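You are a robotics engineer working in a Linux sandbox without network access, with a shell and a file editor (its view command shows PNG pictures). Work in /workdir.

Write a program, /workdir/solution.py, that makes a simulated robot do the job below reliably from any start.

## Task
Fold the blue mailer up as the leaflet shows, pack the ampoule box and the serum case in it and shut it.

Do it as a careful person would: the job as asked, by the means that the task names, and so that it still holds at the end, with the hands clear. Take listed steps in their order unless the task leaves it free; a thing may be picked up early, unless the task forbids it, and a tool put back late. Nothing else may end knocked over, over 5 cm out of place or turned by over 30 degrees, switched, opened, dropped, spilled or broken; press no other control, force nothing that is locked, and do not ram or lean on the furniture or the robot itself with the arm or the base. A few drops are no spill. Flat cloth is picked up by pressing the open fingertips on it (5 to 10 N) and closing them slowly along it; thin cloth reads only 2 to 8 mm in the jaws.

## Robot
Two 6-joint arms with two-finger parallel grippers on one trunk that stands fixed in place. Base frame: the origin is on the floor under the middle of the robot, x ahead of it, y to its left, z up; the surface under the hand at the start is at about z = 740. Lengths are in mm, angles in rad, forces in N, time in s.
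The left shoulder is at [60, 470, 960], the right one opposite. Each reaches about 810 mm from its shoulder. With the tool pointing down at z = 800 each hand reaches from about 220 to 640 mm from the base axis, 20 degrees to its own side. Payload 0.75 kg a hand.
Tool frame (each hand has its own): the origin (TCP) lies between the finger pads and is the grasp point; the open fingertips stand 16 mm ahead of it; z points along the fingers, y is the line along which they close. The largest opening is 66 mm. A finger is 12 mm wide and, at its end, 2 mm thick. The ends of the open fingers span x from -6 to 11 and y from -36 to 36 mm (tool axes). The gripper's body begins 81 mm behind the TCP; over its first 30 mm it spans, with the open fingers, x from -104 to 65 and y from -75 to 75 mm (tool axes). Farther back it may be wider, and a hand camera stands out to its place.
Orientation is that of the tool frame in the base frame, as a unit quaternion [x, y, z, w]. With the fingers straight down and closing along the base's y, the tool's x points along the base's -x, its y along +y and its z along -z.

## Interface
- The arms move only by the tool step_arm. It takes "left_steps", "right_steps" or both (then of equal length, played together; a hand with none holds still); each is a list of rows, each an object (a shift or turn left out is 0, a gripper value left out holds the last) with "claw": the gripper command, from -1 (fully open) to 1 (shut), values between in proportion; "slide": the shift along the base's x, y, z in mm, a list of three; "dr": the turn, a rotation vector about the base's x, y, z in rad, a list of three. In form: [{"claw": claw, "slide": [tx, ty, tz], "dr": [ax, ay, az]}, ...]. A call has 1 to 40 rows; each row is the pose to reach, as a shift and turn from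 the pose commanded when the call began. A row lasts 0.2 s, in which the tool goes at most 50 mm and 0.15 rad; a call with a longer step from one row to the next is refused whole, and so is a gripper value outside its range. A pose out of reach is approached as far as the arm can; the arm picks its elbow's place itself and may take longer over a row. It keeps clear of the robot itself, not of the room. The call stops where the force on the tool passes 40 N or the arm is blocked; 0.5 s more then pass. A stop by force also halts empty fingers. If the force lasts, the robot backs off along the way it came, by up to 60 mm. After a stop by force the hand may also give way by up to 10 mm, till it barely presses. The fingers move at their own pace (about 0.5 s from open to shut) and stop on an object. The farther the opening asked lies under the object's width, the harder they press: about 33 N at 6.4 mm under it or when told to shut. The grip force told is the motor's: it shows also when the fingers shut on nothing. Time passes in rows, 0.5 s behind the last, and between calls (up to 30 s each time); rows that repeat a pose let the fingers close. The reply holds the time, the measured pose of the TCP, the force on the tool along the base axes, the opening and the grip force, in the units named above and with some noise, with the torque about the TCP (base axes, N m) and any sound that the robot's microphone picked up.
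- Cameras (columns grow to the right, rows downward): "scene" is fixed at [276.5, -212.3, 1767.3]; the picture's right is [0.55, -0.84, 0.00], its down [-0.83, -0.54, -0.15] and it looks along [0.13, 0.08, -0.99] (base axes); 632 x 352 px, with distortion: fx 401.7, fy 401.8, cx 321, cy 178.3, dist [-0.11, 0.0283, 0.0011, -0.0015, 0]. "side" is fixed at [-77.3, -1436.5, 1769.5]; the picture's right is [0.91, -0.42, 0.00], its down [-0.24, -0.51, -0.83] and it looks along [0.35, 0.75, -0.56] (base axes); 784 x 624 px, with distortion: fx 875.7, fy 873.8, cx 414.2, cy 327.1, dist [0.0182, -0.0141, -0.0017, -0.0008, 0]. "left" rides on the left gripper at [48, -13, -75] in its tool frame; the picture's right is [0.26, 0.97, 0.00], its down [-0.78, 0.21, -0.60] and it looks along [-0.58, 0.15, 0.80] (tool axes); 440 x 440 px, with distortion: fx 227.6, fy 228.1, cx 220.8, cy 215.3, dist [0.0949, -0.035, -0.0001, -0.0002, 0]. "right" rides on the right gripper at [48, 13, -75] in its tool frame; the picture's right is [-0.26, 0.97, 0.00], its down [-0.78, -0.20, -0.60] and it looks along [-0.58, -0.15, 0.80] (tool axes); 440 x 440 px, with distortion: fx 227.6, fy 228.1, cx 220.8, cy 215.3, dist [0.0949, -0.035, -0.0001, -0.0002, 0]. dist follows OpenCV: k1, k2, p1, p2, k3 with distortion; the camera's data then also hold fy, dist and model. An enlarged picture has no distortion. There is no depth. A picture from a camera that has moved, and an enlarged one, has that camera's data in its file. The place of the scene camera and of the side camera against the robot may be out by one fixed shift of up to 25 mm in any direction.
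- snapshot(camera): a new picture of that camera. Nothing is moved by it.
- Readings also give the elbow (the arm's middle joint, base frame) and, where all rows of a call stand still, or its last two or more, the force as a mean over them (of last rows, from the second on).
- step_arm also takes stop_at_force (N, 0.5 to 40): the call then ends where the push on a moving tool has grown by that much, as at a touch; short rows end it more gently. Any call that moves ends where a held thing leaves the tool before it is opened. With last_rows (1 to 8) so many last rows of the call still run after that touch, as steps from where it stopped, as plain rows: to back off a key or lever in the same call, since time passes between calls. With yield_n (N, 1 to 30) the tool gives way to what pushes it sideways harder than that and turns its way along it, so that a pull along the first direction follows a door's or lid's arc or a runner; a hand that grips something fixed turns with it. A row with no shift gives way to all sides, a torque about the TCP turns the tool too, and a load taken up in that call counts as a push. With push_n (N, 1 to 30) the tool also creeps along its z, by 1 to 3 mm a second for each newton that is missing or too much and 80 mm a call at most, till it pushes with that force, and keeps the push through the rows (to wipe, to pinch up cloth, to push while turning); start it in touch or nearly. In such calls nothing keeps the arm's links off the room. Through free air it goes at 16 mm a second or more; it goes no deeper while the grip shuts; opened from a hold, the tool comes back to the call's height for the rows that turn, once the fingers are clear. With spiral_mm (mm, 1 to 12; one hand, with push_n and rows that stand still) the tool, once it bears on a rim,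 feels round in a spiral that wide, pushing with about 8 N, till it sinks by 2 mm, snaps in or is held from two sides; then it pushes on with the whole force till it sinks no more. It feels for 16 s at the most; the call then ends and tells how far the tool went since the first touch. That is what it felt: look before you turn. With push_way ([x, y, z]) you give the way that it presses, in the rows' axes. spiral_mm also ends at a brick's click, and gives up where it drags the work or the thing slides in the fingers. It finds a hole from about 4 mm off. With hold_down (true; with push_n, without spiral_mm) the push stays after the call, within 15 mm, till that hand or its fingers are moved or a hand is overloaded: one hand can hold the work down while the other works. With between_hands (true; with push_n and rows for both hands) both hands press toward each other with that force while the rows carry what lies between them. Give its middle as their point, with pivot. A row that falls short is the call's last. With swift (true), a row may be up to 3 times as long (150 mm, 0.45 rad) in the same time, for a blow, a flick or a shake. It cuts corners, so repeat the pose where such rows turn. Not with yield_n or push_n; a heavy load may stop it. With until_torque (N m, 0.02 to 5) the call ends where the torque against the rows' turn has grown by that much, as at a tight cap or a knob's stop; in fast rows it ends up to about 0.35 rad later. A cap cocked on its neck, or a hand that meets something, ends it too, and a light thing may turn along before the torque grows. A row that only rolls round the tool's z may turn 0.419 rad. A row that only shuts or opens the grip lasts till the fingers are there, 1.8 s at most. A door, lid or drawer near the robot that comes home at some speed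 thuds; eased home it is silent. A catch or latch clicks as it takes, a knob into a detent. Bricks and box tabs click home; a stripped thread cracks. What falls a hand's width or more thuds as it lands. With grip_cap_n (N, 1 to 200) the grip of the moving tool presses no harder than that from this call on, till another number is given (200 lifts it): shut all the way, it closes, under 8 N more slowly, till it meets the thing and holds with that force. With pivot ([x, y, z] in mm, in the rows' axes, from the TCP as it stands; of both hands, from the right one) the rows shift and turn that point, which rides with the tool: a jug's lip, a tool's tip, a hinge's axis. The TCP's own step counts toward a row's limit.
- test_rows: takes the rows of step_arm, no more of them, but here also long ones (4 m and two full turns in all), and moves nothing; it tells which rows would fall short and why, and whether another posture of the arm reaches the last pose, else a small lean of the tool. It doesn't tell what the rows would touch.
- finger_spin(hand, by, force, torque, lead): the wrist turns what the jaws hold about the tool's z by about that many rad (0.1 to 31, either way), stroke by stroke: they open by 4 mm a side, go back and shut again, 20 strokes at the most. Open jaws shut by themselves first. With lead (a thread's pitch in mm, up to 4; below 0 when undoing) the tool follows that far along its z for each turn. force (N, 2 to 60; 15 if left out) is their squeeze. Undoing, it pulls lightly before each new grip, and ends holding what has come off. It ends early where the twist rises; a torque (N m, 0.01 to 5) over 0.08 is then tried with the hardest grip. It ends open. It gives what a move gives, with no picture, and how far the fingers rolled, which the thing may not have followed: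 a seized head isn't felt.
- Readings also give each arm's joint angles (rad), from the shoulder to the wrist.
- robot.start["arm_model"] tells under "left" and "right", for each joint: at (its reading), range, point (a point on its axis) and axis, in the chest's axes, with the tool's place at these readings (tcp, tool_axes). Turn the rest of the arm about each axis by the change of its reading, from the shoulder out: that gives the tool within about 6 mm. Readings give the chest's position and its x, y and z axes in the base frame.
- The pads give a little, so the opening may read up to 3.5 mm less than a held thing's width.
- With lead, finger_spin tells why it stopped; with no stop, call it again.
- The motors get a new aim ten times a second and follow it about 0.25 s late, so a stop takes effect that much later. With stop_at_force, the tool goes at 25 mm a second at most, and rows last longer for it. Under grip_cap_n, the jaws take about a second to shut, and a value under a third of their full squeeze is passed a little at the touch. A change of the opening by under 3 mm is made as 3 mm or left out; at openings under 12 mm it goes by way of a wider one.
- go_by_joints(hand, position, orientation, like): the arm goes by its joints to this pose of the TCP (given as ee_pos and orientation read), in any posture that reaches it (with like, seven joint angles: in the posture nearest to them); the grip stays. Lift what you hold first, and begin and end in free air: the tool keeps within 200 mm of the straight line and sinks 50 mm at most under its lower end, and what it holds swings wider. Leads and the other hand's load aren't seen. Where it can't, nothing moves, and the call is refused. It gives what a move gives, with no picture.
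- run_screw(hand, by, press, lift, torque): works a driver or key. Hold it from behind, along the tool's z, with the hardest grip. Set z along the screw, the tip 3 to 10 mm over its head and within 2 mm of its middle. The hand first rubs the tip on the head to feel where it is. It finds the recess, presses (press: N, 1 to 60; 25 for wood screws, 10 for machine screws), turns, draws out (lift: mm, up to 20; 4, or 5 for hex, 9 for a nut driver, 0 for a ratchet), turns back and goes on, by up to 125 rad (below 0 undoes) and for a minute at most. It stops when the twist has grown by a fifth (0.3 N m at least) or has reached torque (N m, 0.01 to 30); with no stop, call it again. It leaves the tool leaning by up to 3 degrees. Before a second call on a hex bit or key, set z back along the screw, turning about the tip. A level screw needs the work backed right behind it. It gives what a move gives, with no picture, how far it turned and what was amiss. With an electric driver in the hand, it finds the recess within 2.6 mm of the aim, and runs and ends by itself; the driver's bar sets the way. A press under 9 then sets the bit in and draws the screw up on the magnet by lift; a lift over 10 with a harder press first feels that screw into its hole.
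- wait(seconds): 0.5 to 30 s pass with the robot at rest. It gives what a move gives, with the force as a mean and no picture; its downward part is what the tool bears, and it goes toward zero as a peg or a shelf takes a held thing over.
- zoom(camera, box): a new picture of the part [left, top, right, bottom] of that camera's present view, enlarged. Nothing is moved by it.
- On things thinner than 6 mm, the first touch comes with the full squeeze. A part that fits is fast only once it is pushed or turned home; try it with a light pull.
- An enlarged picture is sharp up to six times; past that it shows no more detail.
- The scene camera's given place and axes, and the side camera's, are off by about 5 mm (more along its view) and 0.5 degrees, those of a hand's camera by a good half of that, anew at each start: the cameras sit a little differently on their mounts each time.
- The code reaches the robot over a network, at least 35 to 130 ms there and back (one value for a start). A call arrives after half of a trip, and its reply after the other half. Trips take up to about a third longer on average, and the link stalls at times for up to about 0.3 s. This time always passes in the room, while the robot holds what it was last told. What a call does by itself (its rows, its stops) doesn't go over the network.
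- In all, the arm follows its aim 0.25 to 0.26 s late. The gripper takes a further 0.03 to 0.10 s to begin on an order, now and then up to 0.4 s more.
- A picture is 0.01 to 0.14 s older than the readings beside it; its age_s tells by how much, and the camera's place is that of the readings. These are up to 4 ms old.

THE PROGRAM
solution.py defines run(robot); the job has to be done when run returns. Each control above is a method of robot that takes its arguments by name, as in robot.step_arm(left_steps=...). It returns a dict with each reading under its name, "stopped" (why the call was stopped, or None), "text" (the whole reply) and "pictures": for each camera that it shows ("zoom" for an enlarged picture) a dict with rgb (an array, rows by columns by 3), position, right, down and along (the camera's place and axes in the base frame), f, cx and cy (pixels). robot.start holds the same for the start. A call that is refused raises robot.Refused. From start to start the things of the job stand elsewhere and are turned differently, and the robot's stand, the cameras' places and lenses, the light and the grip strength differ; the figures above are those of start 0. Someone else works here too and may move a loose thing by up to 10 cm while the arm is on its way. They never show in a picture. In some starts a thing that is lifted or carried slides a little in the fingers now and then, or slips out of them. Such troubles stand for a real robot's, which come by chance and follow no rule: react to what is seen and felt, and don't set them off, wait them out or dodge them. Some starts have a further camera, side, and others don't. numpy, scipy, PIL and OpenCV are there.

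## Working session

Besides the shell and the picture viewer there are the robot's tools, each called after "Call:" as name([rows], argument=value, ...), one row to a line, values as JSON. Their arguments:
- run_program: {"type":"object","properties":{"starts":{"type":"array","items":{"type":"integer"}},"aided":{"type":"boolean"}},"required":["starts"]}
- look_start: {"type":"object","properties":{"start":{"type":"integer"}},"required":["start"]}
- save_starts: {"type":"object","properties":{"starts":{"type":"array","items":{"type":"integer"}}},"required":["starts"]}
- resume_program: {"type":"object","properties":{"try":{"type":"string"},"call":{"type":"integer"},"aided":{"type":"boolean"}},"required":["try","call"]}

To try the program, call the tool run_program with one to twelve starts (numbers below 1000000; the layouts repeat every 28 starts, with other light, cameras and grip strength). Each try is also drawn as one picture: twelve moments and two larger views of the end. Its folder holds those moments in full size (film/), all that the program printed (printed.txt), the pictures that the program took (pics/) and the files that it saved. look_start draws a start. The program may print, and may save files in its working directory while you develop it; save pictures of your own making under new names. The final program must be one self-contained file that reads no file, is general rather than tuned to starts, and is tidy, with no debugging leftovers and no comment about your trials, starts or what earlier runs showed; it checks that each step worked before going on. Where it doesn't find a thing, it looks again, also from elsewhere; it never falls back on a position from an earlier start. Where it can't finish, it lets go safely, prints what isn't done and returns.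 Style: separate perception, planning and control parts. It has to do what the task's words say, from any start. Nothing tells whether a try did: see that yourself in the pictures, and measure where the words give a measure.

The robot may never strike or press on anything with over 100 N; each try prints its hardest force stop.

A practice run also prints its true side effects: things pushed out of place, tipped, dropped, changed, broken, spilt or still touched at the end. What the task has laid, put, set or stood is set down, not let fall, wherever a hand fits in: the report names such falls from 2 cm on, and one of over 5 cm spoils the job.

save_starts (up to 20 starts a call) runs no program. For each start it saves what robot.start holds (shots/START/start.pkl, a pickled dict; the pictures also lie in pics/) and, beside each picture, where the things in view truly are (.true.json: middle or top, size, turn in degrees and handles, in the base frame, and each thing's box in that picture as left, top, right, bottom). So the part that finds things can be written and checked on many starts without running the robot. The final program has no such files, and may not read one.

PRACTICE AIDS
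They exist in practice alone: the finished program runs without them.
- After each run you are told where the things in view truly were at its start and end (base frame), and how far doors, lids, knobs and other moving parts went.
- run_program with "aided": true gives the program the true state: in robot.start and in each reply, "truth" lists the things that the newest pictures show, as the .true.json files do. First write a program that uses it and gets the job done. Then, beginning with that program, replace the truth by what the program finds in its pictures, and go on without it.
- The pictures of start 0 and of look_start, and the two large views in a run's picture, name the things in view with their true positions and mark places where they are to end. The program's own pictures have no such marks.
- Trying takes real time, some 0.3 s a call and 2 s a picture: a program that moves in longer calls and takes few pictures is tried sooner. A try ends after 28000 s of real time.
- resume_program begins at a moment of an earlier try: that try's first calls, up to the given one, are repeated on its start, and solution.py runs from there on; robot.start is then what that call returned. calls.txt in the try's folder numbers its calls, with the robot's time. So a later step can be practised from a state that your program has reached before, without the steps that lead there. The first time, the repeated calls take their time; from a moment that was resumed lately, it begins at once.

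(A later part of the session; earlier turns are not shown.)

```bash
cd /workdir/dev; cat base.py model.py
```

```text
import itertools
import math
import numpy as np
import cv2
from scipy.spatial.transform import Rotation as Rot
from scipy.optimize import least_squares

HANDS = ('left', 'right')
SIDE = {'left': 1.0, 'right': -1.0}
UP = np.array([0.0, 0.0, 1.0])
DOWN_R = np.diag([-1.0, 1.0, -1.0])
rad, deg = math.radians, math.degrees


def unit(v):
    v = np.asarray(v, float)
    return v / np.linalg.norm(v)


def spin(vector):
    return cv2.Rodrigues(np.array(vector, float))[0]


def rot(axis, angle):
    return spin(unit(axis) * angle)


def rotvec(R):
    return Rot.from_matrix(R).as_rotvec()


def frame(R=None, p=None):
    T = np.eye(4)
    if R is not None:
        T[:3, :3] = R
    if p is not None:
        T[:3, 3] = p
    return T


def inv(T):
    return frame(T[:3, :3].T, -T[:3, :3].T @ T[:3, 3])


def apply(T, pts):
    return np.asarray(pts, float) @ T[:3, :3].T + T[:3, 3]


def shifted(T, d):
    return frame(T[:3, :3], T[:3, 3] + np.asarray(d, float))


def turn_about(point, axis, angle):
    R = rot(axis, angle)
    point = np.asarray(point, float)
    return frame(R, point - R @ point)


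def nudge(x):
    return frame(spin(x[3:6]), x[:3])


def blend(A, B, t):
    R = spin(rotvec(B[:3, :3] @ A[:3, :3].T) * t) @ A[:3, :3]
    return frame(R, A[:3, 3] + t * (B[:3, 3] - A[:3, 3]))


def gap(A, B):
    return np.linalg.norm(A[:3, 3] - B[:3, 3]), np.linalg.norm(rotvec(A[:3, :3] @ B[:3, :3].T))


def axes(z, y):
    """Tool rotation with the fingers along z, closing as nearly as possible along y."""
    z = unit(z)
    x = unit(np.cross(y, z))
    return np.column_stack([x, np.cross(z, x), z])


def wrap(a):
    return (a + math.pi) % (2 * math.pi) - math.pi


class Kinematics:
    """Closed-form model of one arm: yaw, two pitches and a spherical wrist."""
    LOW = np.array([-3.054, -1.815, 0.035, -3.054, -1.832, -3.054])
    HIGH = np.array([3.054, 1.221, 3.106, 3.054, 2.199, 3.054])
    TO_TOOL = np.array([[0.0, 0, 1], [0, 1, 0], [-1, 0, 0]])

    def __init__(self, hand, shoulder=None):
        self.sign = np.array([-SIDE[hand], 1, 1, -SIDE[hand], 1, -SIDE[hand]])
        self.shoulder = np.array([60.0, 470.0 * SIDE[hand], 960.0]) if shoulder is None else np.array(shoulder)
        self.upper, self.bend, self.fore, self.tool = math.hypot(60, 300), math.atan2(60, 300), 300.0, 199.7

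    def links(self, q):
        a = q * self.sign
        R1 = rot(UP, a[0])
        elbow = self.shoulder + R1 @ rot([0, 1, 0], a[1] + self.bend) @ [0, 0, self.upper]
        R3 = R1 @ rot([0, 1, 0], a[1] + a[2] - math.pi / 2)
        wrist = elbow + R3[:, 0] * self.fore
        R = R3 @ rot([1, 0, 0], a[3]) @ rot([0, 1, 0], a[4]) @ rot([1, 0, 0], a[5]) @ self.TO_TOOL
        return elbow, wrist, frame(R, wrist + R[:, 2] * self.tool)

    def forward(self, q):
        return self.links(q)[2]

    def solutions(self, T):
        w = T[:3, 3] - T[:3, 2] * self.tool - self.shoulder
        r, d = math.hypot(w[0], w[1]), np.linalg.norm(w)
        if d >= self.upper + self.fore - 0.5 or d < 60:
            return []
        lift = math.acos((self.upper ** 2 + d * d - self.fore ** 2) / (2 * self.upper * d))
        knee = math.acos((self.upper ** 2 + self.fore ** 2 - d * d) / (2 * self.upper * self.fore))
        a0 = math.atan2(w[1], w[0])
        a1 = math.atan2(r, w[2]) - lift - self.bend
        a2 = math.pi - knee + self.bend
        M = (rot(UP, a0) @ rot([0, 1, 0], a1 + a2 - math.pi / 2)).T @ T[:3, :3] @ self.TO_TOOL.T
        out = []
        for s in (1, -1):
            a4 = s * math.acos(np.clip(M[0, 0], -1, 1))
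            a3 = math.atan2(s * M[1, 0], -s * M[2, 0])
            a5 = math.atan2(s * M[0, 1], s * M[0, 2])
            out.append(np.array([a0, a1, a2, a3, a4, a5]) * self.sign)
        return out

    def torques(self, q, force):
        """Joint torques (N m) that make the fingertips exert the force."""
        tips = np.array([apply(self.forward(q + d), [0, 0, 16]) for d in np.vstack([np.zeros(6), np.eye(6) * 1e-4])])
        return (tips[1:] - tips[0]) @ force * 10

    def margin(self, q):
        return float(np.min(np.minimum(q - self.LOW, self.HIGH - q)))

    def follow(self, q, poses):
        """Joint path along the poses from q; None where it leaves the reach or jumps."""
        out = []
        for T in poses:
            found = [q + wrap(s - q) for s in self.solutions(T)]
            if not found:
                return None
            q = min(found, key=lambda s: np.abs(s - q).sum())
            out.append(q)
        return np.array(out)


ARMS = {h: Kinematics(h) for h in HANDS}


TABLE_Z = 740.0
BOARD = 3.0
BLUE, CUT, CLEAR = 0, 1, 2


class Panel:
    """One stiff panel of the blank, in the flat blank's frame: X to the right, Y towards the lid, Z up."""

    def __init__(self, parent, hinge, outward, outline, holes=()):
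        self.parent, self.outward = parent, np.array([*outward, 0.0])
        self.hinge = np.array([*hinge, BOARD / 2])
        self.axis = np.cross(self.outward, UP)
        self.rings = [np.array(r, float) for r in (outline, *holes)]
        self.corner = self.rings[0].min(0) - 2
        self.mask = np.zeros((np.ptp(self.rings[0], axis=0)[::-1] * 4 + 16).astype(int), np.uint8)
        for k, ring in enumerate(self.rings):
            cv2.fillPoly(self.mask, [np.round(((ring - self.corner) * 4 - 0.5) * 16).astype(np.int32)], int(k == 0), shift=4)
        points, tangents = [], []
        for ring in self.rings:
            for a, b in zip(ring, np.roll(ring, -1, 0)):
                n = int(np.linalg.norm(b - a) / 4)
                for t in (np.arange(n) + 0.5) / max(n, 1):
                    for z in (0.0, BOARD):
                        points.append([*(a + t * (b - a)), z])
                        tangents.append([*unit(b - a), 0.0])
        self.points, self.tangents = np.array(points), np.array(tangents)

    def covers(self, xy):
        i = np.clip(((xy - self.corner) * 4), 0, np.array(self.mask.shape[::-1]) - 1).astype(int)
        return self.mask[i[:, 1], i[:, 0]] > 0


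def build_blank():
    def both(half):
        return half + [(-x, y) for x, y in half[::-1]]

    def flip(points, sx, sy=1):
        return [(sx * x, sy * y) for x, y in points]

    slot = [(85.1, 18.7), (89.6, 18.7), (89.6, 43.6), (85.1, 43.6)]
    ear = [(90, 62.6), (143, 62.9), (145.9, 65.9), (145.9, 102.6), (121.5, 116.6), (90, 118.7)]
    wing = [(82, 123.6), (90.2, 124.7), (101.1, 131.2), (112, 141.6), (123.5, 156), (134.8, 172.7), (134.8, 211), (82, 229.9)]
    tab = [(221.6, 18.9), (224.8, 21.5), (224.8, 40.7), (221.6, 43.3)]
    panels = {
        'base': Panel(None, (0, 0), (1, 0), both([(93.2, -59.0), (93.2, 59.0)]), [flip(slot, a, b) for a in (1, -1) for b in (1, -1)]),
        'front': Panel('base', (0, -59.0), (0, -1), both([(91.3, -59.0), (91.3, -120.9), (11, -120.9), (9.5, -115.4), (5.5, -111.4), (0.1, -110)])),
        'back': Panel('base', (0, 59.0), (0, 1), both([(91.3, 59.0), (91.3, 121.1)])),
        'lid': Panel('back', (0, 120.0), (0, 1), both([(83.3, 120.0), (83.3, 236.2)])),
        'tuck': Panel('lid', (0, 234.9), (0, 1), both([(78, 234.9), (77.9, 267.2), (76.5, 276.1), (71.6, 284.1), (63.8, 289.3), (55, 291)]))}
    for hand in HANDS:
        s = -SIDE[hand]
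        panels[hand + ' front ear'] = Panel('front', (s * 89.8, 0), (s, 0), flip(ear, s, -1))
        panels[hand + ' back ear'] = Panel('back', (s * 89.8, 0), (s, 0), flip(ear, s))
        panels[hand + ' wing'] = Panel('lid', (s * 81.6, 0), (s, 0), flip(wing, s))
        panels[hand + ' outer'] = Panel('base', (s * 93.2, 0), (s, 0), flip([(93.2, -60.7), (156.1, -60.7), (156.1, 60.7), (93.2, 60.7)], s))
        panels[hand + ' top'] = Panel(hand + ' outer', (s * 154.4, 0), (s, 0), flip([(154.4, -56.6), (161.1, -56.6), (161.1, 56.6), (154.4, 56.6)], s))
        panels[hand + ' inner'] = Panel(hand + ' top', (s * 161.1, 0), (s, 0),
                                        flip([(161.1, -56.5), (221.6, -53.5)] + flip(tab, 1, -1)[::-1] + tab + [(221.6, 53.5), (161.1, 56.5)], s))
    return panels


PANELS = build_blank()
NAMES = list(PANELS)
EDGE_PANEL = np.concatenate([[i] * len(p.points) for i, p in enumerate(PANELS.values())])
EDGE_POINT = np.vstack([p.points for p in PANELS.values()])
EDGE_TANGENT = np.vstack([p.tangents for p in PANELS.values()])


class Mailer:
    """Where the mailer lies (T) and how far each crease is folded (degrees, 0 is flat)."""

    def __init__(self, T, angles=None):
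        self.T = T
        self.angles = dict(angles or {n: 0.0 for n in PANELS})

    def folded(self, changes):
        return Mailer(self.T, {**self.angles, **changes})

    def moved(self, x):
        return Mailer(self.T @ nudge([x[0], x[1], 0, 0, 0, x[2]]), self.angles)

    def frames(self):
        out = {}
        for name, p in PANELS.items():
            out[name] = self.T if p.parent is None else out[p.parent] @ turn_about(p.hinge, p.axis, rad(self.angles[name]))
        return out

    def cast(self, eye, rays):
        """What each ray from the eye meets first (BLUE, CUT or CLEAR), and at what multiple of its length."""
        kind, depth = np.full(len(rays), CLEAR), np.full(len(rays), np.inf)
        for name, T in self.frames().items():
            o, d = apply(inv(T), eye), rays @ T[:3, :3]
            dz = np.where(np.abs(d[:, 2]) < 1e-6, 1e-6, d[:, 2])
            for k, z in enumerate(np.linspace(BOARD, 0, 4)[::1 if o[2] > BOARD / 2 else -1]):
                t = (z - o[2]) / dz
                hit = (t > 0) & (t < depth) & PANELS[name].covers(o[:2] + d[:, :2] * t[:, None])
                kind[hit], depth[hit] = (CUT if k else BLUE), t[hit]
        return kind, depth
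```

```bash
cd /workdir/dev; cat see.py plan.py
```

```text
class Camera:
    def __init__(self, pic):
        self.rgb = pic['rgb']
        self.T = frame(Rot.from_matrix(np.column_stack([pic['right'], pic['down'], pic['along']])).as_matrix(), pic['position'])
        self.K = np.array([[pic['f'], 0, pic['cx']], [0, pic.get('fy', pic['f']), pic['cy']], [0, 0, 1.0]])
        self.dist = np.array(pic.get('dist', np.zeros(5)), float)

    def project(self, pts, T=None):
        return self.pixels(apply(inv(self.T if T is None else T), np.atleast_2d(pts)))

    def pixels(self, c):
        z = np.maximum(c[:, 2], 1e-3)
        x, y = c[:, 0] / z, c[:, 1] / z
        k1, k2, p1, p2, k3 = self.dist
        r2 = np.minimum(x * x + y * y, 2.2)
        g = 1 + r2 * (k1 + r2 * (k2 + r2 * k3))
        u = x * g + 2 * p1 * x * y + p2 * (r2 + 2 * x * x)
        v = y * g + p1 * (r2 + 2 * y * y) + 2 * p2 * x * y
        return np.column_stack([self.K[0, 0] * u + self.K[0, 2], self.K[1, 1] * v + self.K[1, 2]])

    def on_plane(self, px, z, T=None):
        T = self.T if T is None else T
        n = cv2.undistortPoints(np.asarray(px, float).reshape(-1, 1, 2), self.K, self.dist).reshape(-1, 2)
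        d = np.column_stack([n, np.ones(len(n))]) @ T[:3, :3].T
        return T[:3, 3] + d * ((z - T[2, 3]) / np.minimum(d[:, 2], -1e-3))[:, None]


def sample(image, px):
    px = np.asarray(px, np.float32)
    return cv2.remap(image, px[..., 0], px[..., 1], cv2.INTER_LINEAR, borderMode=cv2.BORDER_CONSTANT, borderValue=np.nan)


def blueness(rgb):
    return np.log((rgb[..., 2] + 8) / (rgb[..., 0] + 8))


def table_colour(cam):
    """The bare table's colour in a picture that shows the flat blank on it."""
    px = np.mgrid[2:cam.rgb.shape[1]:3, 2:cam.rgb.shape[0]:3].reshape(2, -1).T
    at, rgb = cam.on_plane(px, TABLE_Z), cam.rgb[px[:, 1], px[:, 0]].astype(float)
    rgb = rgb[(np.abs(at[:, 0] - 420) < 200) & (np.abs(at[:, 1] + 100) < 420)]
    rgb = rgb[rgb.max(1) > 0.5 * np.percentile(rgb.max(1), 90)]
    return np.median(rgb[blueness(rgb) < np.percentile(blueness(rgb), 97) - 0.3], axis=0)


class View:
    """A picture, balanced so that the table is grey, and prepared for finding the borders of blue faces."""

    def __init__(self, name, cam, grey, joints=None):
        self.name, self.cam, self.joints = name, cam, joints
        self.rgb = cv2.GaussianBlur(cam.rgb.astype(np.float32), (0, 0), 0.7) * (160 / grey).astype(np.float32)
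        self.blue = blueness(self.rgb)
        dark = ((self.rgb.max(2) < 85) & (self.blue < 0.27)).astype(np.uint8)
        self.robot = cv2.dilate(cv2.morphologyEx(dark, cv2.MORPH_OPEN, np.ones((7, 7))), np.ones((5, 5))).astype(np.float32)

    def borders(self, mailer, T, only=None):
        """Visible border points of the model seen from T: panel numbers, flat points, pixels, normals out of the blue."""
        cam, pick = self.cam, slice(None) if only is None else np.isin(EDGE_PANEL, [NAMES.index(n) for n in only])
        frames = inv(T) @ np.array(list(mailer.frames().values()))
        panel, flat = EDGE_PANEL[pick], EDGE_POINT[pick]
        at = np.einsum('nij,nj->ni', frames[panel, :3, :3], flat) + frames[panel, :3, 3]
        along = np.einsum('nij,nj->ni', frames[panel, :3, :3], EDGE_TANGENT[pick])
        px = cam.pixels(at)
        size = np.array(cam.rgb.shape[1::-1])
        keep = (at[:, 2] > 20) & (np.hypot(at[:, 0], at[:, 1]) < 1.4 * at[:, 2]) & (px > 3).all(1) & (px < size - 4).all(1)
        panel, flat, at, along, px = panel[keep], flat[keep], at[keep], along[keep], px[keep]
        across = np.cross(at, along)
        across /= np.linalg.norm(across, axis=1, keepdims=True)
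        normal = cam.pixels(at + along * 0.2) - px
        normal = normal[:, ::-1] * [1, -1] / (np.linalg.norm(normal, axis=1, keepdims=True) + 1e-9)
        normal *= np.sign(((cam.pixels(at + across * 0.2) - px) * normal).sum(1))[:, None]
        pixel = np.maximum(at[:, 2] / cam.K[0, 0], 0.3)[:, None]
        kind, depth = mailer.cast(T[:3, 3], np.vstack([at + across * pixel * k for k in (-2.0, -0.7, 0.7, 2.0)]) @ T[:3, :3].T)
        blue, depth = kind.reshape(4, -1) == BLUE, depth.reshape(4, -1)
        near = np.minimum(depth[1], depth[2]) > 1 - 6 / np.linalg.norm(at, axis=1)
        keep = (blue[0] == blue[1]) & (blue[2] == blue[3]) & (blue[1] != blue[2]) & near
        normal *= np.where(blue[1], 1, -1)[:, None]
        return panel[keep], flat[keep], px[keep], normal[keep]

    def match(self, px, normal, reach):
        """How far along each normal the blue ends, whether such an end is seen, and whether the point is in plain view."""
        if not len(px):
            return np.zeros(0), np.zeros(0, bool), np.zeros(0, bool)
        s = np.arange(-reach - 3, reach + 3.1, 0.5)
        at = px[:, None] + normal[:, None] * s[None, :, None]
        blue, robot = sample(self.blue, at), sample(self.robot, at)
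        fall = np.nan_to_num(blue[:, :-6] - blue[:, 6:])
        fall[(blue[:, :-6] < 0.3) | (blue[:, 6:] > 0.38) | ~(robot[:, 6:] < 0.5)] = 0
        i = np.clip(np.argmax(fall * (1 - 0.4 * (s[3:-3] / (reach + 1)) ** 2), axis=1), 3, fall.shape[1] - 4)
        rows = np.arange(len(px))[:, None]
        window = i[:, None] + 3 + np.arange(-5, 6)
        step = np.maximum(np.nan_to_num(blue[rows, window[:, :-1]] - blue[rows, window[:, 1:]]), 0) ** 2
        where = (step * (s[window[:, :-1]] + 0.25)).sum(1) / (step.sum(1) + 1e-9)
        return where, fall[rows[:, 0], i] > 0.18, robot[:, len(s) // 2] < 0.5


def fit_borders(views, state, spread, reaches):
    """Parameters x with state(x) = (mailer, camera poses) that lay the model's borders on the pictures' borders.

    Returns x, its covariance, and for each view and panel the counts of border points in plain view and of those that fit."""
    def relative(x):
        mailer, poses = state(x)
        return np.array([inv(T) for T in poses])[:, None] @ np.array(list(mailer.frames().values()))

    x, spread = np.zeros(len(spread)), np.asarray(spread, float)
    for reach in reaches:
        (mailer, poses), frames = state(x), relative(x)
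        slopes = np.array([(relative(x + d * 1e-3) - frames) / 1e-3 for d in np.diag(spread)])
        counts, r, J = np.zeros((len(views), len(NAMES), 2)), [], []
        for k, (view, T) in enumerate(zip(views, poses)):
            panel, flat, px, normal = view.borders(mailer, T)
            where, seen, plain = view.match(px, normal, reach)
            np.add.at(counts[k], panel, np.column_stack([plain, seen & (np.abs(where) < 1.8)]))
            panel, flat = panel[seen], np.column_stack([flat[seen], np.ones(seen.sum())])
            at = np.einsum('nij,nj->ni', frames[k, panel, :3], flat)
            lever = np.column_stack([((view.cam.pixels(at + d * 0.01) - px[seen]) * normal[seen]).sum(1) / 0.01 for d in np.eye(3)])
            r.append(-where[seen])
            J.append(np.einsum('ni,pnij,nj->np', lever, slopes[:, k, panel, :3], flat))
        r, J, z, dz = np.concatenate(r), np.vstack(J), x / spread, np.zeros(len(x))
        for soft in np.geomspace(reach / 2, max(0.7, reach / 8), 5):
            w = 0.5 / (1 + ((r + J @ dz) / soft) ** 2) ** 2 / max(1.0, soft) ** 2
            H = J.T @ (J * w[:, None]) + np.eye(len(x))
            dz = -np.linalg.solve(H, J.T @ (w * r) + z)
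        x = (z + dz) * spread
    return x, np.linalg.inv(H) * np.outer(spread, spread), counts


class Sight:
    """What is known from the pictures: the mailer, and the errors of the arms' joints and of the cameras' mounts."""
    OFFSET = [0.02, 0.01, 0.01, 0.05, 0.05, 0.05]
    MOUNT = {'left': [2, 2, 4, 0.005, 0.005, 0.005], 'right': [2, 2, 4, 0.005, 0.005, 0.005], 'scene': [15, 15, 18, 0.01, 0.01, 0.01]}
    JITTER = np.array([0.5, 0.5, 0.5, 0.002, 0.002, 0.002])

    def __init__(self):
        self.mailer = None
        self.offset = {h: np.zeros(6) for h in HANDS}
        self.mount = {name: np.zeros(6) for name in self.MOUNT}

    def eye(self, view, offset=None, mount=None):
        """Where the camera truly stood."""
        T = view.cam.T @ nudge((mount or self.mount)[view.name])
        if view.name not in HANDS:
            return T
        arm = ARMS[view.name]
        return arm.forward(view.joints + (offset or self.offset)[view.name]) @ inv(arm.forward(view.joints)) @ T

    def calibrate(self, views, reaches):
        def split(x):
            offset = {h: self.offset[h] + x[3 + 6 * i:9 + 6 * i] for i, h in enumerate(HANDS)}
            mount = {n: self.mount[n] + x[15 + 6 * i:21 + 6 * i] for i, n in enumerate(self.MOUNT)}
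            return self.mailer.moved(x), offset, mount

        def state(x):
            mailer, offset, mount = split(x)
            return mailer, [self.eye(v, offset, mount) for v in views]

        spread = np.concatenate([[15, 15, 0.03], self.OFFSET, self.OFFSET, *self.MOUNT.values()])
        x, _, counts = fit_borders(views, state, spread, reaches)
        self.mailer, self.offset, self.mount = split(x)
        return counts.sum(1)

    def refine(self, views, mailer, slack, loose, reaches):
        """Fits the mailer's place (slack in mm) and its creases (loose: how many degrees each may be off)."""
        eyes, n = [self.eye(v) for v in views], 3 + len(loose)

        def state(x):
            folded = mailer.moved(x).folded({name: mailer.angles[name] + d for name, d in zip(loose, x[3:])})
            return folded, [T @ nudge(x[n + 6 * k:]) for k, T in enumerate(eyes)]

        spread = np.concatenate([[slack, slack, slack / 120], list(loose.values()), np.tile(self.JITTER, len(views))])
        x, cov, counts = fit_borders(views, state, spread, reaches)
        return state(x)[0], dict(zip(['x', 'y', 'yaw', *loose], np.sqrt(np.diag(cov)))), dict(zip(NAMES, counts.sum(0)))

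    def score(self, views, mailer, only=None, reach=3):
        """Border points that are seen where the model has them, less those that are missed."""
        total = 0.0
        for view in views:
            _, _, px, normal = view.borders(mailer, self.eye(view), only)
            where, seen, plain = view.match(px, normal, reach)
            total += (seen * (1.6 - (where / (reach + 1)) ** 2) - 0.6 * (plain | seen)).sum()
        return total


def shell(near, far, pitch=11.0):
    """Points on the sides and ends of a tapered block between two rectangles (x0, x1, y0, y1, z)."""
    near, far, out = np.array(near, float), np.array(far, float), []
    layers = math.ceil(abs(near[4] - far[4]) / pitch) + 1
    for k, t in enumerate(np.linspace(0, 1, layers)):
        x0, x1, y0, y1, z = near + t * (far - near)
        xs, ys = (np.linspace(a, b, math.ceil(abs(b - a) / pitch) + 1) for a, b in ((x0, x1), (y0, y1)))
        out += [(x, y, z) for x in xs for y in ys if k in (0, layers - 1) or x in (x0, x1) or y in (y0, y1)]
    return np.array(out)


FINGER = np.vstack([shell((-3, 8, 0, 2, 16), (-23, 25, 5, 26, -32), 7.0), shell((-26, 27, 6, 26, -39), (-31, 31, 7, 26, -52)), shell((-31, 31, 7, 26, -62), (-25, 25, 7, 26, -80))])
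BODY = np.vstack([shell((-25, 25, -75, 75, -81), (-25, 25, -75, 75, -111)), shell((-104, -25, -25, 25, -81), (-104, -25, -25, 25, -135)),
                  shell((25, 65, -25, 25, -72), (25, 65, -25, 25, -100)), shell((-35, 35, -35, 35, -111), (-35, 35, -35, 35, -220), 16.0)])


def hull(opening):
    finger = FINGER + [0, opening / 2, 0]
    return np.vstack([finger, finger * [1, -1, 1], BODY])


def posture(h, T, near):
    """The joint angles for a pose that lie nearest to the given ones, or None."""
    found = [q for q in ARMS[h].solutions(T) if ARMS[h].margin(q) > 0.08]
    return min(found, key=lambda q: np.abs(q - near).sum()) if found else None


def ease(h, poses, near):
    """How freely the arm follows the poses: 1 or more where it stays clear of its full stretch, joint limits and straight wrist."""
    arm, first = ARMS[h], posture(h, poses[0], near)
    path = None if first is None else arm.follow(first, poses)
    if path is None:
        return -1.0
    return min(min((arm.upper + arm.fore - np.linalg.norm(arm.links(q)[1] - arm.shoulder)) / 20, arm.margin(q) / 0.15, abs(q[4]) / 0.4) for q in path)


def joint_line(a, b, step=0.07):
    n = max(1, math.ceil(np.max(np.abs(b - a) * [1, 1, 1, 0.6, 0.6, 0.55]) / step))
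    return a + (b - a) * (np.arange(1, n + 1) / n)[:, None]


def survey_postures(h, mailer, start, count=8):
    """Postures, as unlike each other as may be, in which the hand's camera looks at the flat blank."""
    arm, found = ARMS[h], []
    for X, Y, heading, tilt, roll in itertools.product((20, 130), (-20, 70), range(0, 360, 60), (10, 40), range(0, 360, 45)):
        R = rot(UP, rad(heading)) @ rot([0, 1, 0], rad(tilt)) @ DOWN_R @ rot(UP, rad(roll))
        along = R @ [-0.58, 0.15 * SIDE[h], 0.8]
        T = frame(R, apply(mailer.T, [-SIDE[h] * X, Y, 0]) + along / along[2] * 190 - R @ [48, -13 * SIDE[h], -75])
        if along[2] < -0.78 and T[2, 3] > TABLE_Z + 90 and 290 < T[0, 3] < 500:
            found += [q for q in arm.solutions(T) if arm.margin(q) > 0.2 and q[4] > 0.45 and abs(q[3]) < 1.3 and abs(q[5]) < 2.4]
    found, chosen = np.array(found), [start]
    for _ in range(count):
        chosen.append(found[np.argmax(np.min([np.linalg.norm((found - q) * [2, 1, 1, 1.5, 1.5, 0.6], axis=1) for q in chosen], axis=0))])
    return sorted(chosen[1:], key=lambda q: q[5] * np.sign(chosen[1][5] - start[5]))
```

```bash
cd /workdir/dev; cat rig.py dbg.py lib1.py mk.py dry.py last.sh
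```

```text
class Unreachable(Exception):
    pass


def line(A, B, step=30.0, turn=0.12):
    d, a = gap(A, B)
    n = max(1, math.ceil(d / step), math.ceil(a / turn))
    return [blend(A, B, (i + 1) / n) for i in range(n)]


def polyline(A, poses, step=30.0, turn=0.12):
    out = []
    for B in poses:
        out += line(A, B, step, turn)
        A = B
    return out


class Rig:
    """Both arms, moved in true coordinates.  aim: joint readings wanted; cmd: pose commanded, which leads the aim by sag and friction."""
    FRICTION = np.array([2.5, 18.0, 9.0, 4.0, 4.0, 4.0]) / 1000
    STIFFNESS = np.array([130.0, 250.0, 300.0, 50.0, 80.0, 10.0])
    SAG = np.array([0.0, -22.0, -3.0, 0.0, 0.0, 0.0]) / 1000

    def __init__(self, robot):
        self.robot = robot
        self.now = robot.start
        self.sight = Sight()
        self.cmd = {h: self.read_pose(h) for h in HANDS}
        self.aim = {h: self.read_joints(h) for h in HANDS}
        self.bias = {h: self.SAG.copy() for h in HANDS}
        self.way = {h: np.zeros(6) for h in HANDS}
        self.grey = {}

    def read_pose(self, h):
        return frame(Rot.from_quat(self.now[h + '_orientation']).as_matrix(), self.now[h + '_ee_pos'])

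    def read_joints(self, h):
        return np.delete(np.array(self.now[h + '_joint angles']), 2)

    def joints(self, h):
        return self.aim[h] + self.sight.offset[h]

    def pose(self, h):
        return ARMS[h].forward(self.read_joints(h) + self.sight.offset[h])

    def target(self, h):
        return ARMS[h].forward(self.joints(h))

    def force(self, h):
        return np.array(self.now.get(h + '_mean force', self.now[h + '_wrist_force']))

    def joint_rows(self, h, path, claw=None):
        """Rows (readings aimed at, friction state, pose to command, claw) that take the arm along a path of true joint angles."""
        out, last, way = [], self.aim[h], self.way[h]
        for i, q in enumerate(path - self.sight.offset[h]):
            way = np.clip(way + (q - last) / 0.002, -1, 1)
            out.append((q, way, ARMS[h].forward(q + self.bias[h] + way * self.FRICTION), claw[i] if isinstance(claw, list) else claw))
            last = q
        return out

    def rows(self, h, poses, claw=None, push=None):
        """Rows along the poses; push is the force (one, or one for each pose) that the fingertips are to exert there."""
        path = ARMS[h].follow(self.joints(h), poses)
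        if path is None or min(ARMS[h].margin(q) for q in path) < 0.01:
            raise Unreachable('%s hand' % h)
        if push is not None:
            path = path + [ARMS[h].torques(q, F) / self.STIFFNESS for q, F in zip(path, np.broadcast_to(push, (len(path), 3)))]
        return self.joint_rows(h, path, claw)

    def play(self, plans, **opts):
        n = max(len(p) for p in plans.values())
        plans = {h: p + [p[-1]] * (n - len(p)) for h, p in plans.items()}
        last, fine = dict(self.cmd), {h: [] for h in plans}
        for i in range(n):
            parts = max(len(line(last[h], p[i][2], 49.0, 0.148)) for h, p in plans.items())
            for h, p in plans.items():
                fine[h] += [(p[i][0], p[i][1], blend(last[h], p[i][2], (k + 1) / parts), p[i][3]) for k in range(parts)]
                last[h] = p[i][2]
        for i in range(0, len(next(iter(fine.values()))), 40):
            args = {}
            for h, p in fine.items():
                args[h + '_steps'] = [dict(slide=(T[:3, 3] - self.cmd[h][:3, 3]).tolist(), dr=rotvec(T[:3, :3] @ self.cmd[h][:3, :3].T).tolist(), **({} if claw is None else {'claw': float(claw)})) for _, _, T, claw in p[i:i + 40]]
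            self.now = self.robot.step_arm(**args, **opts)
            for h, p in fine.items():
                self.aim[h], self.way[h], self.cmd[h], _ = p[i:i + 40][-1]
            if self.now['stopped']:
                for h in fine:
                    self.aim[h], self.cmd[h] = self.read_joints(h), self.read_pose(h)
                return self.now['stopped']

    def plan(self, h, poses, step=30.0, turn=0.12, claw=None):
        return self.rows(h, polyline(self.target(h), poses if isinstance(poses, list) else [poses], step, turn), claw)

    def move(self, h, poses, step=30.0, turn=0.12, claw=None, hold=0, **opts):
        p = self.plan(h, poses, step, turn, claw)
        return self.play({h: p + [p[-1]] * hold}, **opts)

    def learn(self, h, gain=0.7):
        """After a move through free air: take what is left of the joint error into the bias."""
        self.bias[h] = np.clip(self.bias[h] + gain * (self.aim[h] - self.read_joints(h)), -0.06, 0.06)

    def jump(self, h, q):
        """Goes by the joints to the true joint angles q."""
        q = q - self.sight.offset[h]
        T = ARMS[h].forward(q)
        self.now = self.robot.go_by_joints(hand=h, position=T[:3, 3].tolist(), orientation=Rot.from_matrix(T[:3, :3]).as_quat().tolist(),
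                                           like=np.insert(q, 2, 0.0).tolist())
        self.cmd[h], self.aim[h] = T, self.read_joints(h)

    def view(self, name, around=None):
        """A new picture; for the scene camera, enlarged around the given points."""
        if around is None:
            cam = Camera(self.robot.snapshot(camera=name)['pictures'][name])
        else:
            cam = self.zoom(name, around)
        if name not in self.grey:
            self.grey[name] = table_colour(cam)
        return View(name, cam, self.grey[name], self.read_joints(name) if name in HANDS else None)

    def zoom(self, name, pts):
        cam = self.fixed[name]
        px = cam.project(pts)
        H, W = cam.rgb.shape[:2]
        lo, hi = px.min(0), px.max(0)
        box = [int(max(0, lo[0])), int(max(0, lo[1])), int(min(W, hi[0] + 1)), int(min(H, hi[1] + 1))]
        return Camera(self.robot.zoom(camera=name, box=box)['pictures']['zoom'])

import pickle, base64, sys, traceback
np.set_printoptions(precision=1, suppress=True, linewidth=200)
TRUTH = {}
FILM = []
CALLS = []
MARKS = {}
class Spy:
    def __init__(self, robot):
        self._r = robot; self.start = robot.start; self.Refused = robot.Refused
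        self.n = RESUME['n'] if RESUME else 0
    def __getattr__(self, name):
        def call(**k):
            self.n += 1
            r = getattr(self._r, name)(**k)
            for t in r.get('truth', []): TRUTH[t['name'].replace('blue mailer ', '')] = t
            return r
        return call
def make_rig(robot):
    rig = Rig(robot)
    rig.fixed = {k: Camera(robot.start['pictures'][k] if k in robot.start['pictures'] else robot.snapshot(camera=k)['pictures'][k]) for k in ('scene', 'side')}
    for t in robot.start.get('truth', []): TRUTH[t['name'].replace('blue mailer ', '')] = t
    if RESUME:
        d = pickle.loads(RESUME['rig']); rig.sight.offset, rig.sight.mount = d.pop('offset'), d.pop('mount'); rig.sight.mailer = Mailer(*d.pop('mailer'))
        rig.__dict__.update(d)
    return rig
def mark(rig, tag, **extra):
    rig.now = rig.robot.wait(seconds=0.5)
    MARKS[tag] = dict(n=rig.robot.n, rig=pickle.dumps(dict({k: v for k, v in rig.__dict__.items() if k not in ('robot', 'now', 'sight', 'fixed')}, offset=rig.sight.offset, mount=rig.sight.mount, mailer=(rig.sight.mailer.T, rig.sight.mailer.angles))), extra=extra)
    dump('marks', MARKS); print('MARK', tag, rig.robot.n)
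def true_frame(rig):
    t = TRUTH['blue mailer']
    return frame(rot(UP, rad(t['yaw'])), [t['centre'][0], t['centre'][1], 740.0])
def short(n):
    return ''.join(w[0] for w in n.split()).upper()
def state(rig, tag='', snap=True):
    th = {}
    for cam in (('scene', 'side', 'right') if snap else ()):
        th.update({t['name'].replace('blue mailer ', ''): t for t in rig.robot.snapshot(camera=cam).get('truth', [])})
    if not snap: th = {t['name'].replace('blue mailer ', ''): t for t in rig.now.get('truth', [])}
    s = ' '.join('%s=%d' % (short(n), round(t['now'])) for n, t in sorted(th.items()) if 'now' in t and abs(t['now']) >= 1)
    m = th.get('blue mailer')
    rig.th = {n: t['now'] for n, t in th.items() if 'now' in t}
    print('[%s] t=%.0f' % (tag, rig.now['time']), (m['centre'], m['yaw'], m['tilt']) if m else '', s)
def arm(rig, h, tag=''):
    T = rig.pose(h)
    print('  %s %s p' % (tag, h), T[:3, 3], 'err', T[:3, 3] - rig.target(h)[:3, 3], 'rot', np.degrees(rotvec(T[:3, :3] @ rig.target(h)[:3, :3].T)), 'F', rig.force(h), 'op', rig.now[h + '_opening'], rig.now['stopped'] or '', extra(rig.now))
def extra(r):
    keep = [l for l in r['text'].split('\n') if not any(l.startswith(k) for k in ('time', 'left_', 'right_', 'chest', 'left joints', 'right joints'))]
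    return ' | '.join(keep)
def dump(name, obj):
    pickle.dump(obj, open(name + '.pkl', 'wb'))
def camdict(c):
    return dict(rgb=c.rgb, T=c.T, K=c.K, dist=c.dist)
def run(robot):
    f = open('log.txt', 'w'); old = sys.stdout; sys.stdout = f
    try:
        main(Spy(robot))
    except Exception:
        traceback.print_exc(file=f); print('EXC', traceback.format_exc()[-300:], file=old)
    finally:
        sys.stdout = old; f.close()
def at_tip(tip, R, opening=0.0, finger=0):
    return frame(R, np.asarray(tip, float) - R @ [2.5, finger * (opening / 2 + 1), 16])
def tip_of(T, opening=0.0, finger=0):
    return apply(T, [2.5, finger * (opening / 2 + 1), 16])
def lean(d, a):
    return -UP * math.cos(rad(a)) + unit(d) * math.sin(rad(a))
def film(rgb, tag):
    im = cv2.resize(np.ascontiguousarray(rgb[:, :, ::-1]), (int(320 * rgb.shape[1] / rgb.shape[0]), 320), interpolation=cv2.INTER_AREA)
    x = max(0, (im.shape[1] - 400) // 2); im = np.ascontiguousarray(im[:, x:x + 400]); im = np.pad(im, ((0, 0), (0, 400 - im.shape[1]), (0, 0)))
    cv2.putText(im, tag, (5, 20), 0, 0.6, (0, 255, 255), 2); FILM.append(im)
    ims = FILM + [0 * im] * (-len(FILM) % 4)
    cv2.imwrite('sheet.png', np.vstack([np.hstack(ims[i:i + 4]) for i in range(0, len(ims), 4)]))
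def look(rig, p, w=200, tag='', cam='side'):
    if cam in HANDS:
        z = rig.view(cam).cam
    else:
        c = rig.fixed[cam]
        z = rig.zoom(cam, [p + c.T[:3, 0] * w * a * 0.8 * c.rgb.shape[1] / c.rgb.shape[0] + c.T[:3, 1] * w * b * 0.8 for a in (-1, 1) for b in (-1, 1)])
    film(z.rgb, tag)
    return z

def rep(rig, h, tag='', y=0):
    M = rig.sight.mailer.T
    print(' ', tag, h[0], 'tip', apply(inv(M) @ rig.pose(h), [2.5, y, 16]), 'aim', apply(inv(M) @ rig.target(h), [2.5, y, 16]), 'F', M[:3,:3].T @ rig.force(h), 'q %.2f %.2f %.2f' % tuple(rig.joints(h)[3:]), 'op', rig.now[h + '_opening'], rig.now['stopped'] or '', extra(rig.now))
def setup(rig):
    S = rig.sight
    state(rig); S.mailer = Mailer(true_frame(rig))
    park = {h: posture(h, frame(DOWN_R, [330, SIDE[h] * 430, 1020]), np.array([0, 0, 1.5, 0, 1.3, 0])) for h in HANDS}
    for h in HANDS: rig.jump(h, park[h])
    views = [rig.view('scene', apply(S.mailer.T, [[x, y, 0] for x in (-240, 240) for y in (-130, 300)]))]
    E = []
    for h in HANDS:
        for q in survey_postures(h, S.mailer, park[h]):
            rig.play({h: rig.joint_rows(h, joint_line(rig.joints(h), q))}); E.append((rig.read_joints(h) - rig.aim[h]) * 1000); rig.learn(h, 0.3)
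            views.append(rig.view(h))
        rig.play({h: rig.joint_rows(h, joint_line(rig.joints(h), park[h]))})
    print('joint err', np.mean(E, 0), np.std(E, 0))
    c = S.calibrate(views, [36, 28, 20, 14, 10, 6, 4, 3, 3])
    print((c[:, 1] / c[:, 0]).min(), S.mailer.T[:2, 3], {h: S.offset[h] * 1000 for h in HANDS}, {n: v[:3] for n, v in S.mount.items()})
def tool(rig, tip, d, y, side=0):
    R = axes(d, y)
    return rig.sight.mailer.T @ frame(R, np.asarray(tip, float) - R @ [2.5, side, 16])
def dirn(az, tilt):
    """fingers pointing to azimuth az (mailer frame), tilted from straight down"""
    return np.array([math.cos(rad(az)) * math.sin(rad(tilt)), math.sin(rad(az)) * math.sin(rad(tilt)), -math.cos(rad(tilt))])
def goto(rig, h, T, claw=None):
    q = posture(h, T, rig.joints(h) * [1, 1, 1, 0.5, 1, 0.5])
    if q is None: raise Unreachable(h)
    A = rig.target(h)
    for up in (0, 40, 80, 120):
        a, b = posture(h, shifted(A, UP * up), rig.joints(h)), posture(h, shifted(T, UP * up), q)
        if a is None or b is None: break
        path = np.vstack([joint_line(rig.joints(h), a), joint_line(a, b), joint_line(b, q)])
        low = [apply(ARMS[h].forward(p), hull(66))[:, 2].min() for p in path]
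        if min(low) > min(low[0], low[-1], 820) - 3: break
    rig.play({h: rig.joint_rows(h, path, claw)}); rig.learn(h, 0.5)
NEAR = np.array([0, 0, 1.5, 0, 1.0, 0])
def hold(rig, h, X, Y, az=None, tilts=(5, 12, 20, 28, 36), F=14, roll=0, also=()):
    az = (30 if h == 'left' else 150) if az is None else az
    C = [tool(rig, [X, Y, 3 + 6 * math.sin(rad(t))], dirn(az, t), rot(dirn(az, t), rad(roll)) @ [math.cos(rad(az + 90)), math.sin(rad(az + 90)), 0]) for t in tilts]
    T = max(C, key=lambda T: min(1, ease(h, [T] + [D @ T for D in also], NEAR)))
    goto(rig, h, shifted(T, -T[:3, 2] * 90), claw=1)
    rig.move(h, shifted(T, 12 * UP), 20); rig.learn(h)
    rig.play({h: rig.rows(h, [shifted(T, 6 * UP), T, T, T, T], push=np.outer([0, 0, 0.3, 0.7, 1], -UP * F))}); rep(rig, h, 'hold')
    return T
def release(rig, h, back=90):
    T = rig.pose(h)
    rig.move(h, [shifted(T, 10 * UP), shifted(T, 10 * UP - back * T[:3, 2])], 20)
def see(rig, tag, p=(60, 40, 30), w=170, cam='side'):
    look(rig, apply(rig.sight.mailer.T, p), w, tag, cam); state(rig, tag)
def around(m):
    F = m.frames(); P = np.vstack([apply(F[n], np.column_stack([p.rings[0], np.zeros(len(p.rings[0]))])) for n, p in PANELS.items()])
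    return np.vstack([P + d for d in ([20, 20, 0], [-20, -20, 0], [20, -20, 0], [-20, 20, 0])])
def track(rig, slack=5, loose={}, cams=('scene',), truth=True):
    S = rig.sight
    m = S.mailer.folded({n.replace(' wall top', ' top').replace(' wall', '').replace('lid wing', 'wing').replace(' flap', ''): a for n, a in rig.th.items()}) if truth else S.mailer
    views = [rig.view(c, around(m) if c == 'scene' else None) for c in cams]
    S.mailer, sd, cnt = S.refine(views, m, slack, loose, [20, 12, 6, 4, 3] if slack > 4 else [8, 4, 3])
    print('   track', S.mailer.T[:2, 3], 'yaw %.1f' % deg(math.atan2(S.mailer.T[1, 0], S.mailer.T[0, 0])), sum(cnt.values()), {short(n): (round(S.mailer.angles[n]), round(sd[n], 1)) for n in loose})
def slide(rig, x, y, yaw=-90, X=135, F=12):
    M0 = rig.sight.mailer.T; M1 = frame(rot(UP, rad(yaw)), [x, y, 740]); T = {}
    for h in HANDS:
        T[h] = hold(rig, h, -SIDE[h] * X, -10, F=F, also=[M1 @ inv(M0)])
    path = line(M0, M1, 10, 0.05)
    rig.play({h: rig.rows(h, [M @ inv(M0) @ T[h] for M in path], push=-UP * F) for h in HANDS})
    rig.sight.mailer = Mailer(M1, rig.sight.mailer.angles)
    for h in HANDS: rep(rig, h, 'slid')
    for h in HANDS: release(rig, h)
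def park(rig, h):
    goto(rig, h, frame(DOWN_R, [330, SIDE[h] * 380, 940]))

class Crease:
    """Geometry of a fold in the mailer's frame."""
    def __init__(self, rig, hinge, out, flip=1):
        self.rig, self.hinge, self.out, self.flip = rig, np.array(hinge, float), np.array(out, float), flip
        self.MR = rig.sight.mailer.T[:3, :3]
    def radial(self, a):
        return self.out * math.cos(rad(a)) + UP * math.sin(rad(a))
    def at(self, a, r, n=0):
        return self.hinge + self.radial(a) * r + self.radial(a - 90) * n
    def pose(self, tip, tilt, op=66):
        d = -self.out * math.sin(rad(tilt)) - UP * math.cos(rad(tilt))
        return tool(self.rig, tip, d, -self.out * self.flip, -op / 2 * self.flip)
def claw(op): return 1 - op / 33
def lift(rig, h, c, r, top=30, tilt=5, F=7, grip=0, come=True, away=True):
    P = lambda a, r, dz=0: c.pose(c.at(a, r) + UP * dz, tilt)
    if come:
        goto(rig, h, P(0, r + 15, 80), claw=-1)
    rig.move(h, P(0, r + 6, 10), 15); rig.learn(h)
    rig.play({h: rig.rows(h, [P(0, r + 3, 4), P(0, r + 2, 0), P(0, r + 2, -1.5), P(0, r + 2, -1.5)], push=np.outer([0, 0, .5, 1], -UP * 4))}); rep(rig, h, 'down', -33 * c.flip)
    a0 = deg(grip / r); r0 = r * math.cos(rad(a0))
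    rig.play({h: rig.rows(h, [P(0, r0 + 1, -1.5), P(0, r0, -1.5), P(0, r0, -1.5), P(0, r0, -1.5)], push=np.outer([0.3, 0.7, 1, 1], -c.MR @ c.out * F) - np.outer([.7, .4, .3, .2], UP * 4))}); rep(rig, h, 'in', -33 * c.flip)
    A = np.arange(a0, top + 1, 4)
    rig.play({h: rig.rows(h, [P(a, r, -grip) for a in A], push=[-c.MR @ c.radial(min(a, 20)) * F * np.interp(a, [35, 60], [1, 0.1]) for a in A])}); rep(rig, h, 'up', -33 * c.flip)
    state(rig, 'lifted')
    if away:
        rig.move(h, P(top, r + 20), 8); state(rig, 'rest')
def tipshot(rig, h, side, tag, w=40):
    c = rig.view(h).cam
    p = c.project(apply(rig.read_pose(h), [2.5, side * rig.now[h + '_opening'] / 2, 16]))[0]
    z = rig.robot.zoom(camera=h, box=[int(p[0] - w * 1.25), int(p[1] - w), int(p[0] + w * 1.25), int(p[1] + w)])
    film(z['pictures']['zoom']['rgb'], tag)
def pin(rig, h, X, Y, az, tilt, F=16, op=66):
    R = axes(dirn(az, tilt), [math.cos(rad(az + 90)), math.sin(rad(az + 90)), 0])
    T = rig.sight.mailer.T @ frame(R, np.array([X, Y, 3.5]) - R @ [8, 0, 16])
    goto(rig, h, shifted(T, -T[:3, 2] * 40 + UP * 110), claw=claw(op))
    rig.move(h, shifted(T, 12 * UP), 20); rig.learn(h)
    rig.play({h: rig.rows(h, [shifted(T, 6 * UP), T, T, T, T], push=np.outer([0, 0, 0.3, 0.7, 1], -UP * F))}); rep(rig, h, 'pin')
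    return T
def caplift(rig, h, c, r, cap=6, top=28, grip=0, come=True, tilt=5, shots=False):
    P = lambda a, r, dz=0: c.pose(c.at(a, r) + UP * dz, tilt)
    def tell(tag):
        rep(rig, h, tag, -c.flip * rig.now[h + '_opening'] / 2); print('    grip', rig.now[h + '_finger_force']); state(rig)
        if shots: tipshot(rig, h, -c.flip, tag)
    if come: goto(rig, h, P(0, r + 15, 80), claw=-1)
    rig.move(h, P(0, r + 6, 10), 15, claw=-1, hold=2); rig.learn(h)
    rig.play({h: rig.rows(h, [P(0, r + 4, 4), P(0, r + 4, 0), P(0, r + 4, -1.5), P(0, r + 4, -1.5)])}); rep(rig, h, 'down', -33 * c.flip)
    rig.play({h: rig.rows(h, [P(0, r + 4, -1.5)] * 3, claw=1)}, grip_cap_n=cap); tell('cap')
    a0 = deg(grip / r)
    for A in (np.arange(a0 + 2, a0 + 9, 2), np.arange(a0 + 10, top + 1, 3)):
        rig.play({h: rig.rows(h, [P(a, r + 4, -grip) for a in A])}); tell('%d' % A[-1])
    return P
def chain(c, a1, b, rho, n=1.5):
    return c.at(a1, 61.2) + c.radial(a1 + b / 2) * 6.7 + c.radial(a1 + b) * rho + c.radial(a1 + b - 90) * n
def dense(keys, n=3):
    keys = np.array(keys, float); t = np.arange((len(keys) - 1) * n + 1) / n
    return np.column_stack([np.interp(t, np.arange(len(keys)), k) for k in keys.T])
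#!/usr/bin/env python3
"""mk.py exp.py [run mark] : assemble solution.py for development"""
import sys,pickle,glob,py_compile
files=open('/workdir/dev/parts.txt').read().split()
src=''.join(open('/workdir/dev/'+f).read() for f in files)
res=None
if len(sys.argv)>2:
    d=glob.glob('/workdir/runs/%03d_*'%int(sys.argv[2]))[0]
    res=pickle.load(open(d+'/marks.pkl','rb'))[sys.argv[3]]
    print('try',d.split('/')[-1],'call',res['n'])
src+='\nimport pickle\nRESUME = pickle.loads(%r)\n'%pickle.dumps(res)
src+=open('/workdir/dev/dbg.py').read()+open('/workdir/dev/lib1.py').read()+open('/workdir/dev/'+sys.argv[1]).read()
open('/workdir/solution.py','w').write(src); py_compile.compile('/workdir/solution.py',doraise=True); print('ok')
"""kinematic dry run of solution.py (needs a RESUME blob): reach, singularities, clearances"""
from scipy.spatial import cKDTree
exec(open('/workdir/solution.py').read())
class Fake:
    start = pickle.load(open('/workdir/shots/0/start.pkl', 'rb')); Refused = KeyError
    def wait(self, **k): return RIG.now
OPEN = {h: 66 for h in HANDS}; LOG = []
def sync(self):
    self.now = dict(self.now, stopped=None, text='')
    for h in HANDS: self.now[h + '_joint angles'] = np.insert(self.aim[h], 2, 0); self.now[h + '_opening'] = OPEN[h]
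def play(self, plans, **opts):
    n = max(len(p) for p in plans.values()); low = near = sing = marg = reach = stand = 999; step = 0
    for i in range(n):
        for h, p in plans.items():
            r = p[min(i, len(p) - 1)]; step = max(step, np.abs(r[0] - self.aim[h]).max()); self.aim[h], self.way[h], self.cmd[h] = r[:3]
            if r[3] is not None: OPEN[h] = 33 * (1 - r[3])
            sing = min(sing, abs(self.joints(h)[4])); marg = min(marg, ARMS[h].margin(self.joints(h))); reach = min(reach, 606 - np.linalg.norm(ARMS[h].links(self.joints(h))[1] - ARMS[h].shoulder))
        H = {h: apply(self.target(h), hull(OPEN[h])) for h in HANDS}
        for h in plans:
            low = min(low, apply(self.target(h), BODY)[:, 2].min() - 740); stand = min(stand, np.maximum(H[h][:, 0] - 185, H[h][:, 2] - 835).min())
        near = min(near, cKDTree(H['left']).query(H['right'])[0].min())
    sync(self)
    bad = ['%s %.2f' % (k, v) for k, v, lim in (('body z', low, 15), ('hands', near, 35), ('q4', sing, 0.25), ('limit', marg, 0.1), ('reach', reach, 12), ('stand', stand, 15), ('-step', -step, -0.2)) if v < lim]
    if bad: print('   !!', list(plans), 'line', [f.lineno for f in traceback.extract_stack()[-4:-1] if f.filename == '<string>'], bad)
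def jump(self, h, q): self.aim[h] = q - self.sight.offset[h]; sync(self)
Rig.play, Rig.jump = play, jump; Rig.STIFFNESS = Rig.STIFFNESS * 1e3
_make = make_rig
def make_rig(robot):
    global RIG
    RIG = _make(robot); RIG.th = Th(RIG.th); sync(RIG); return RIG
def nop(*a, **k): pass
class Th(dict):
    def __missing__(self, k): return 5.0
Rig.th = Th()
tipshot = see = state = look = dump = mark = track = nop
def rep(rig, h, tag='', y=0): print('  ', tag, h[0], 'q', np.round(rig.joints(h), 2).tolist())
main(Fake())
#!/bin/bash
cd /workdir; d=$(ls -d runs/* | tail -1); echo $d; cat $d/log.txt; if [ -f $d/sheet.png ]; then cp $d/sheet.png tmp/a.png; else python3 -c "
import cv2,numpy as np; cv2.imwrite('tmp/a.png',np.zeros((8,8,3),np.uint8))"; fi; true
```

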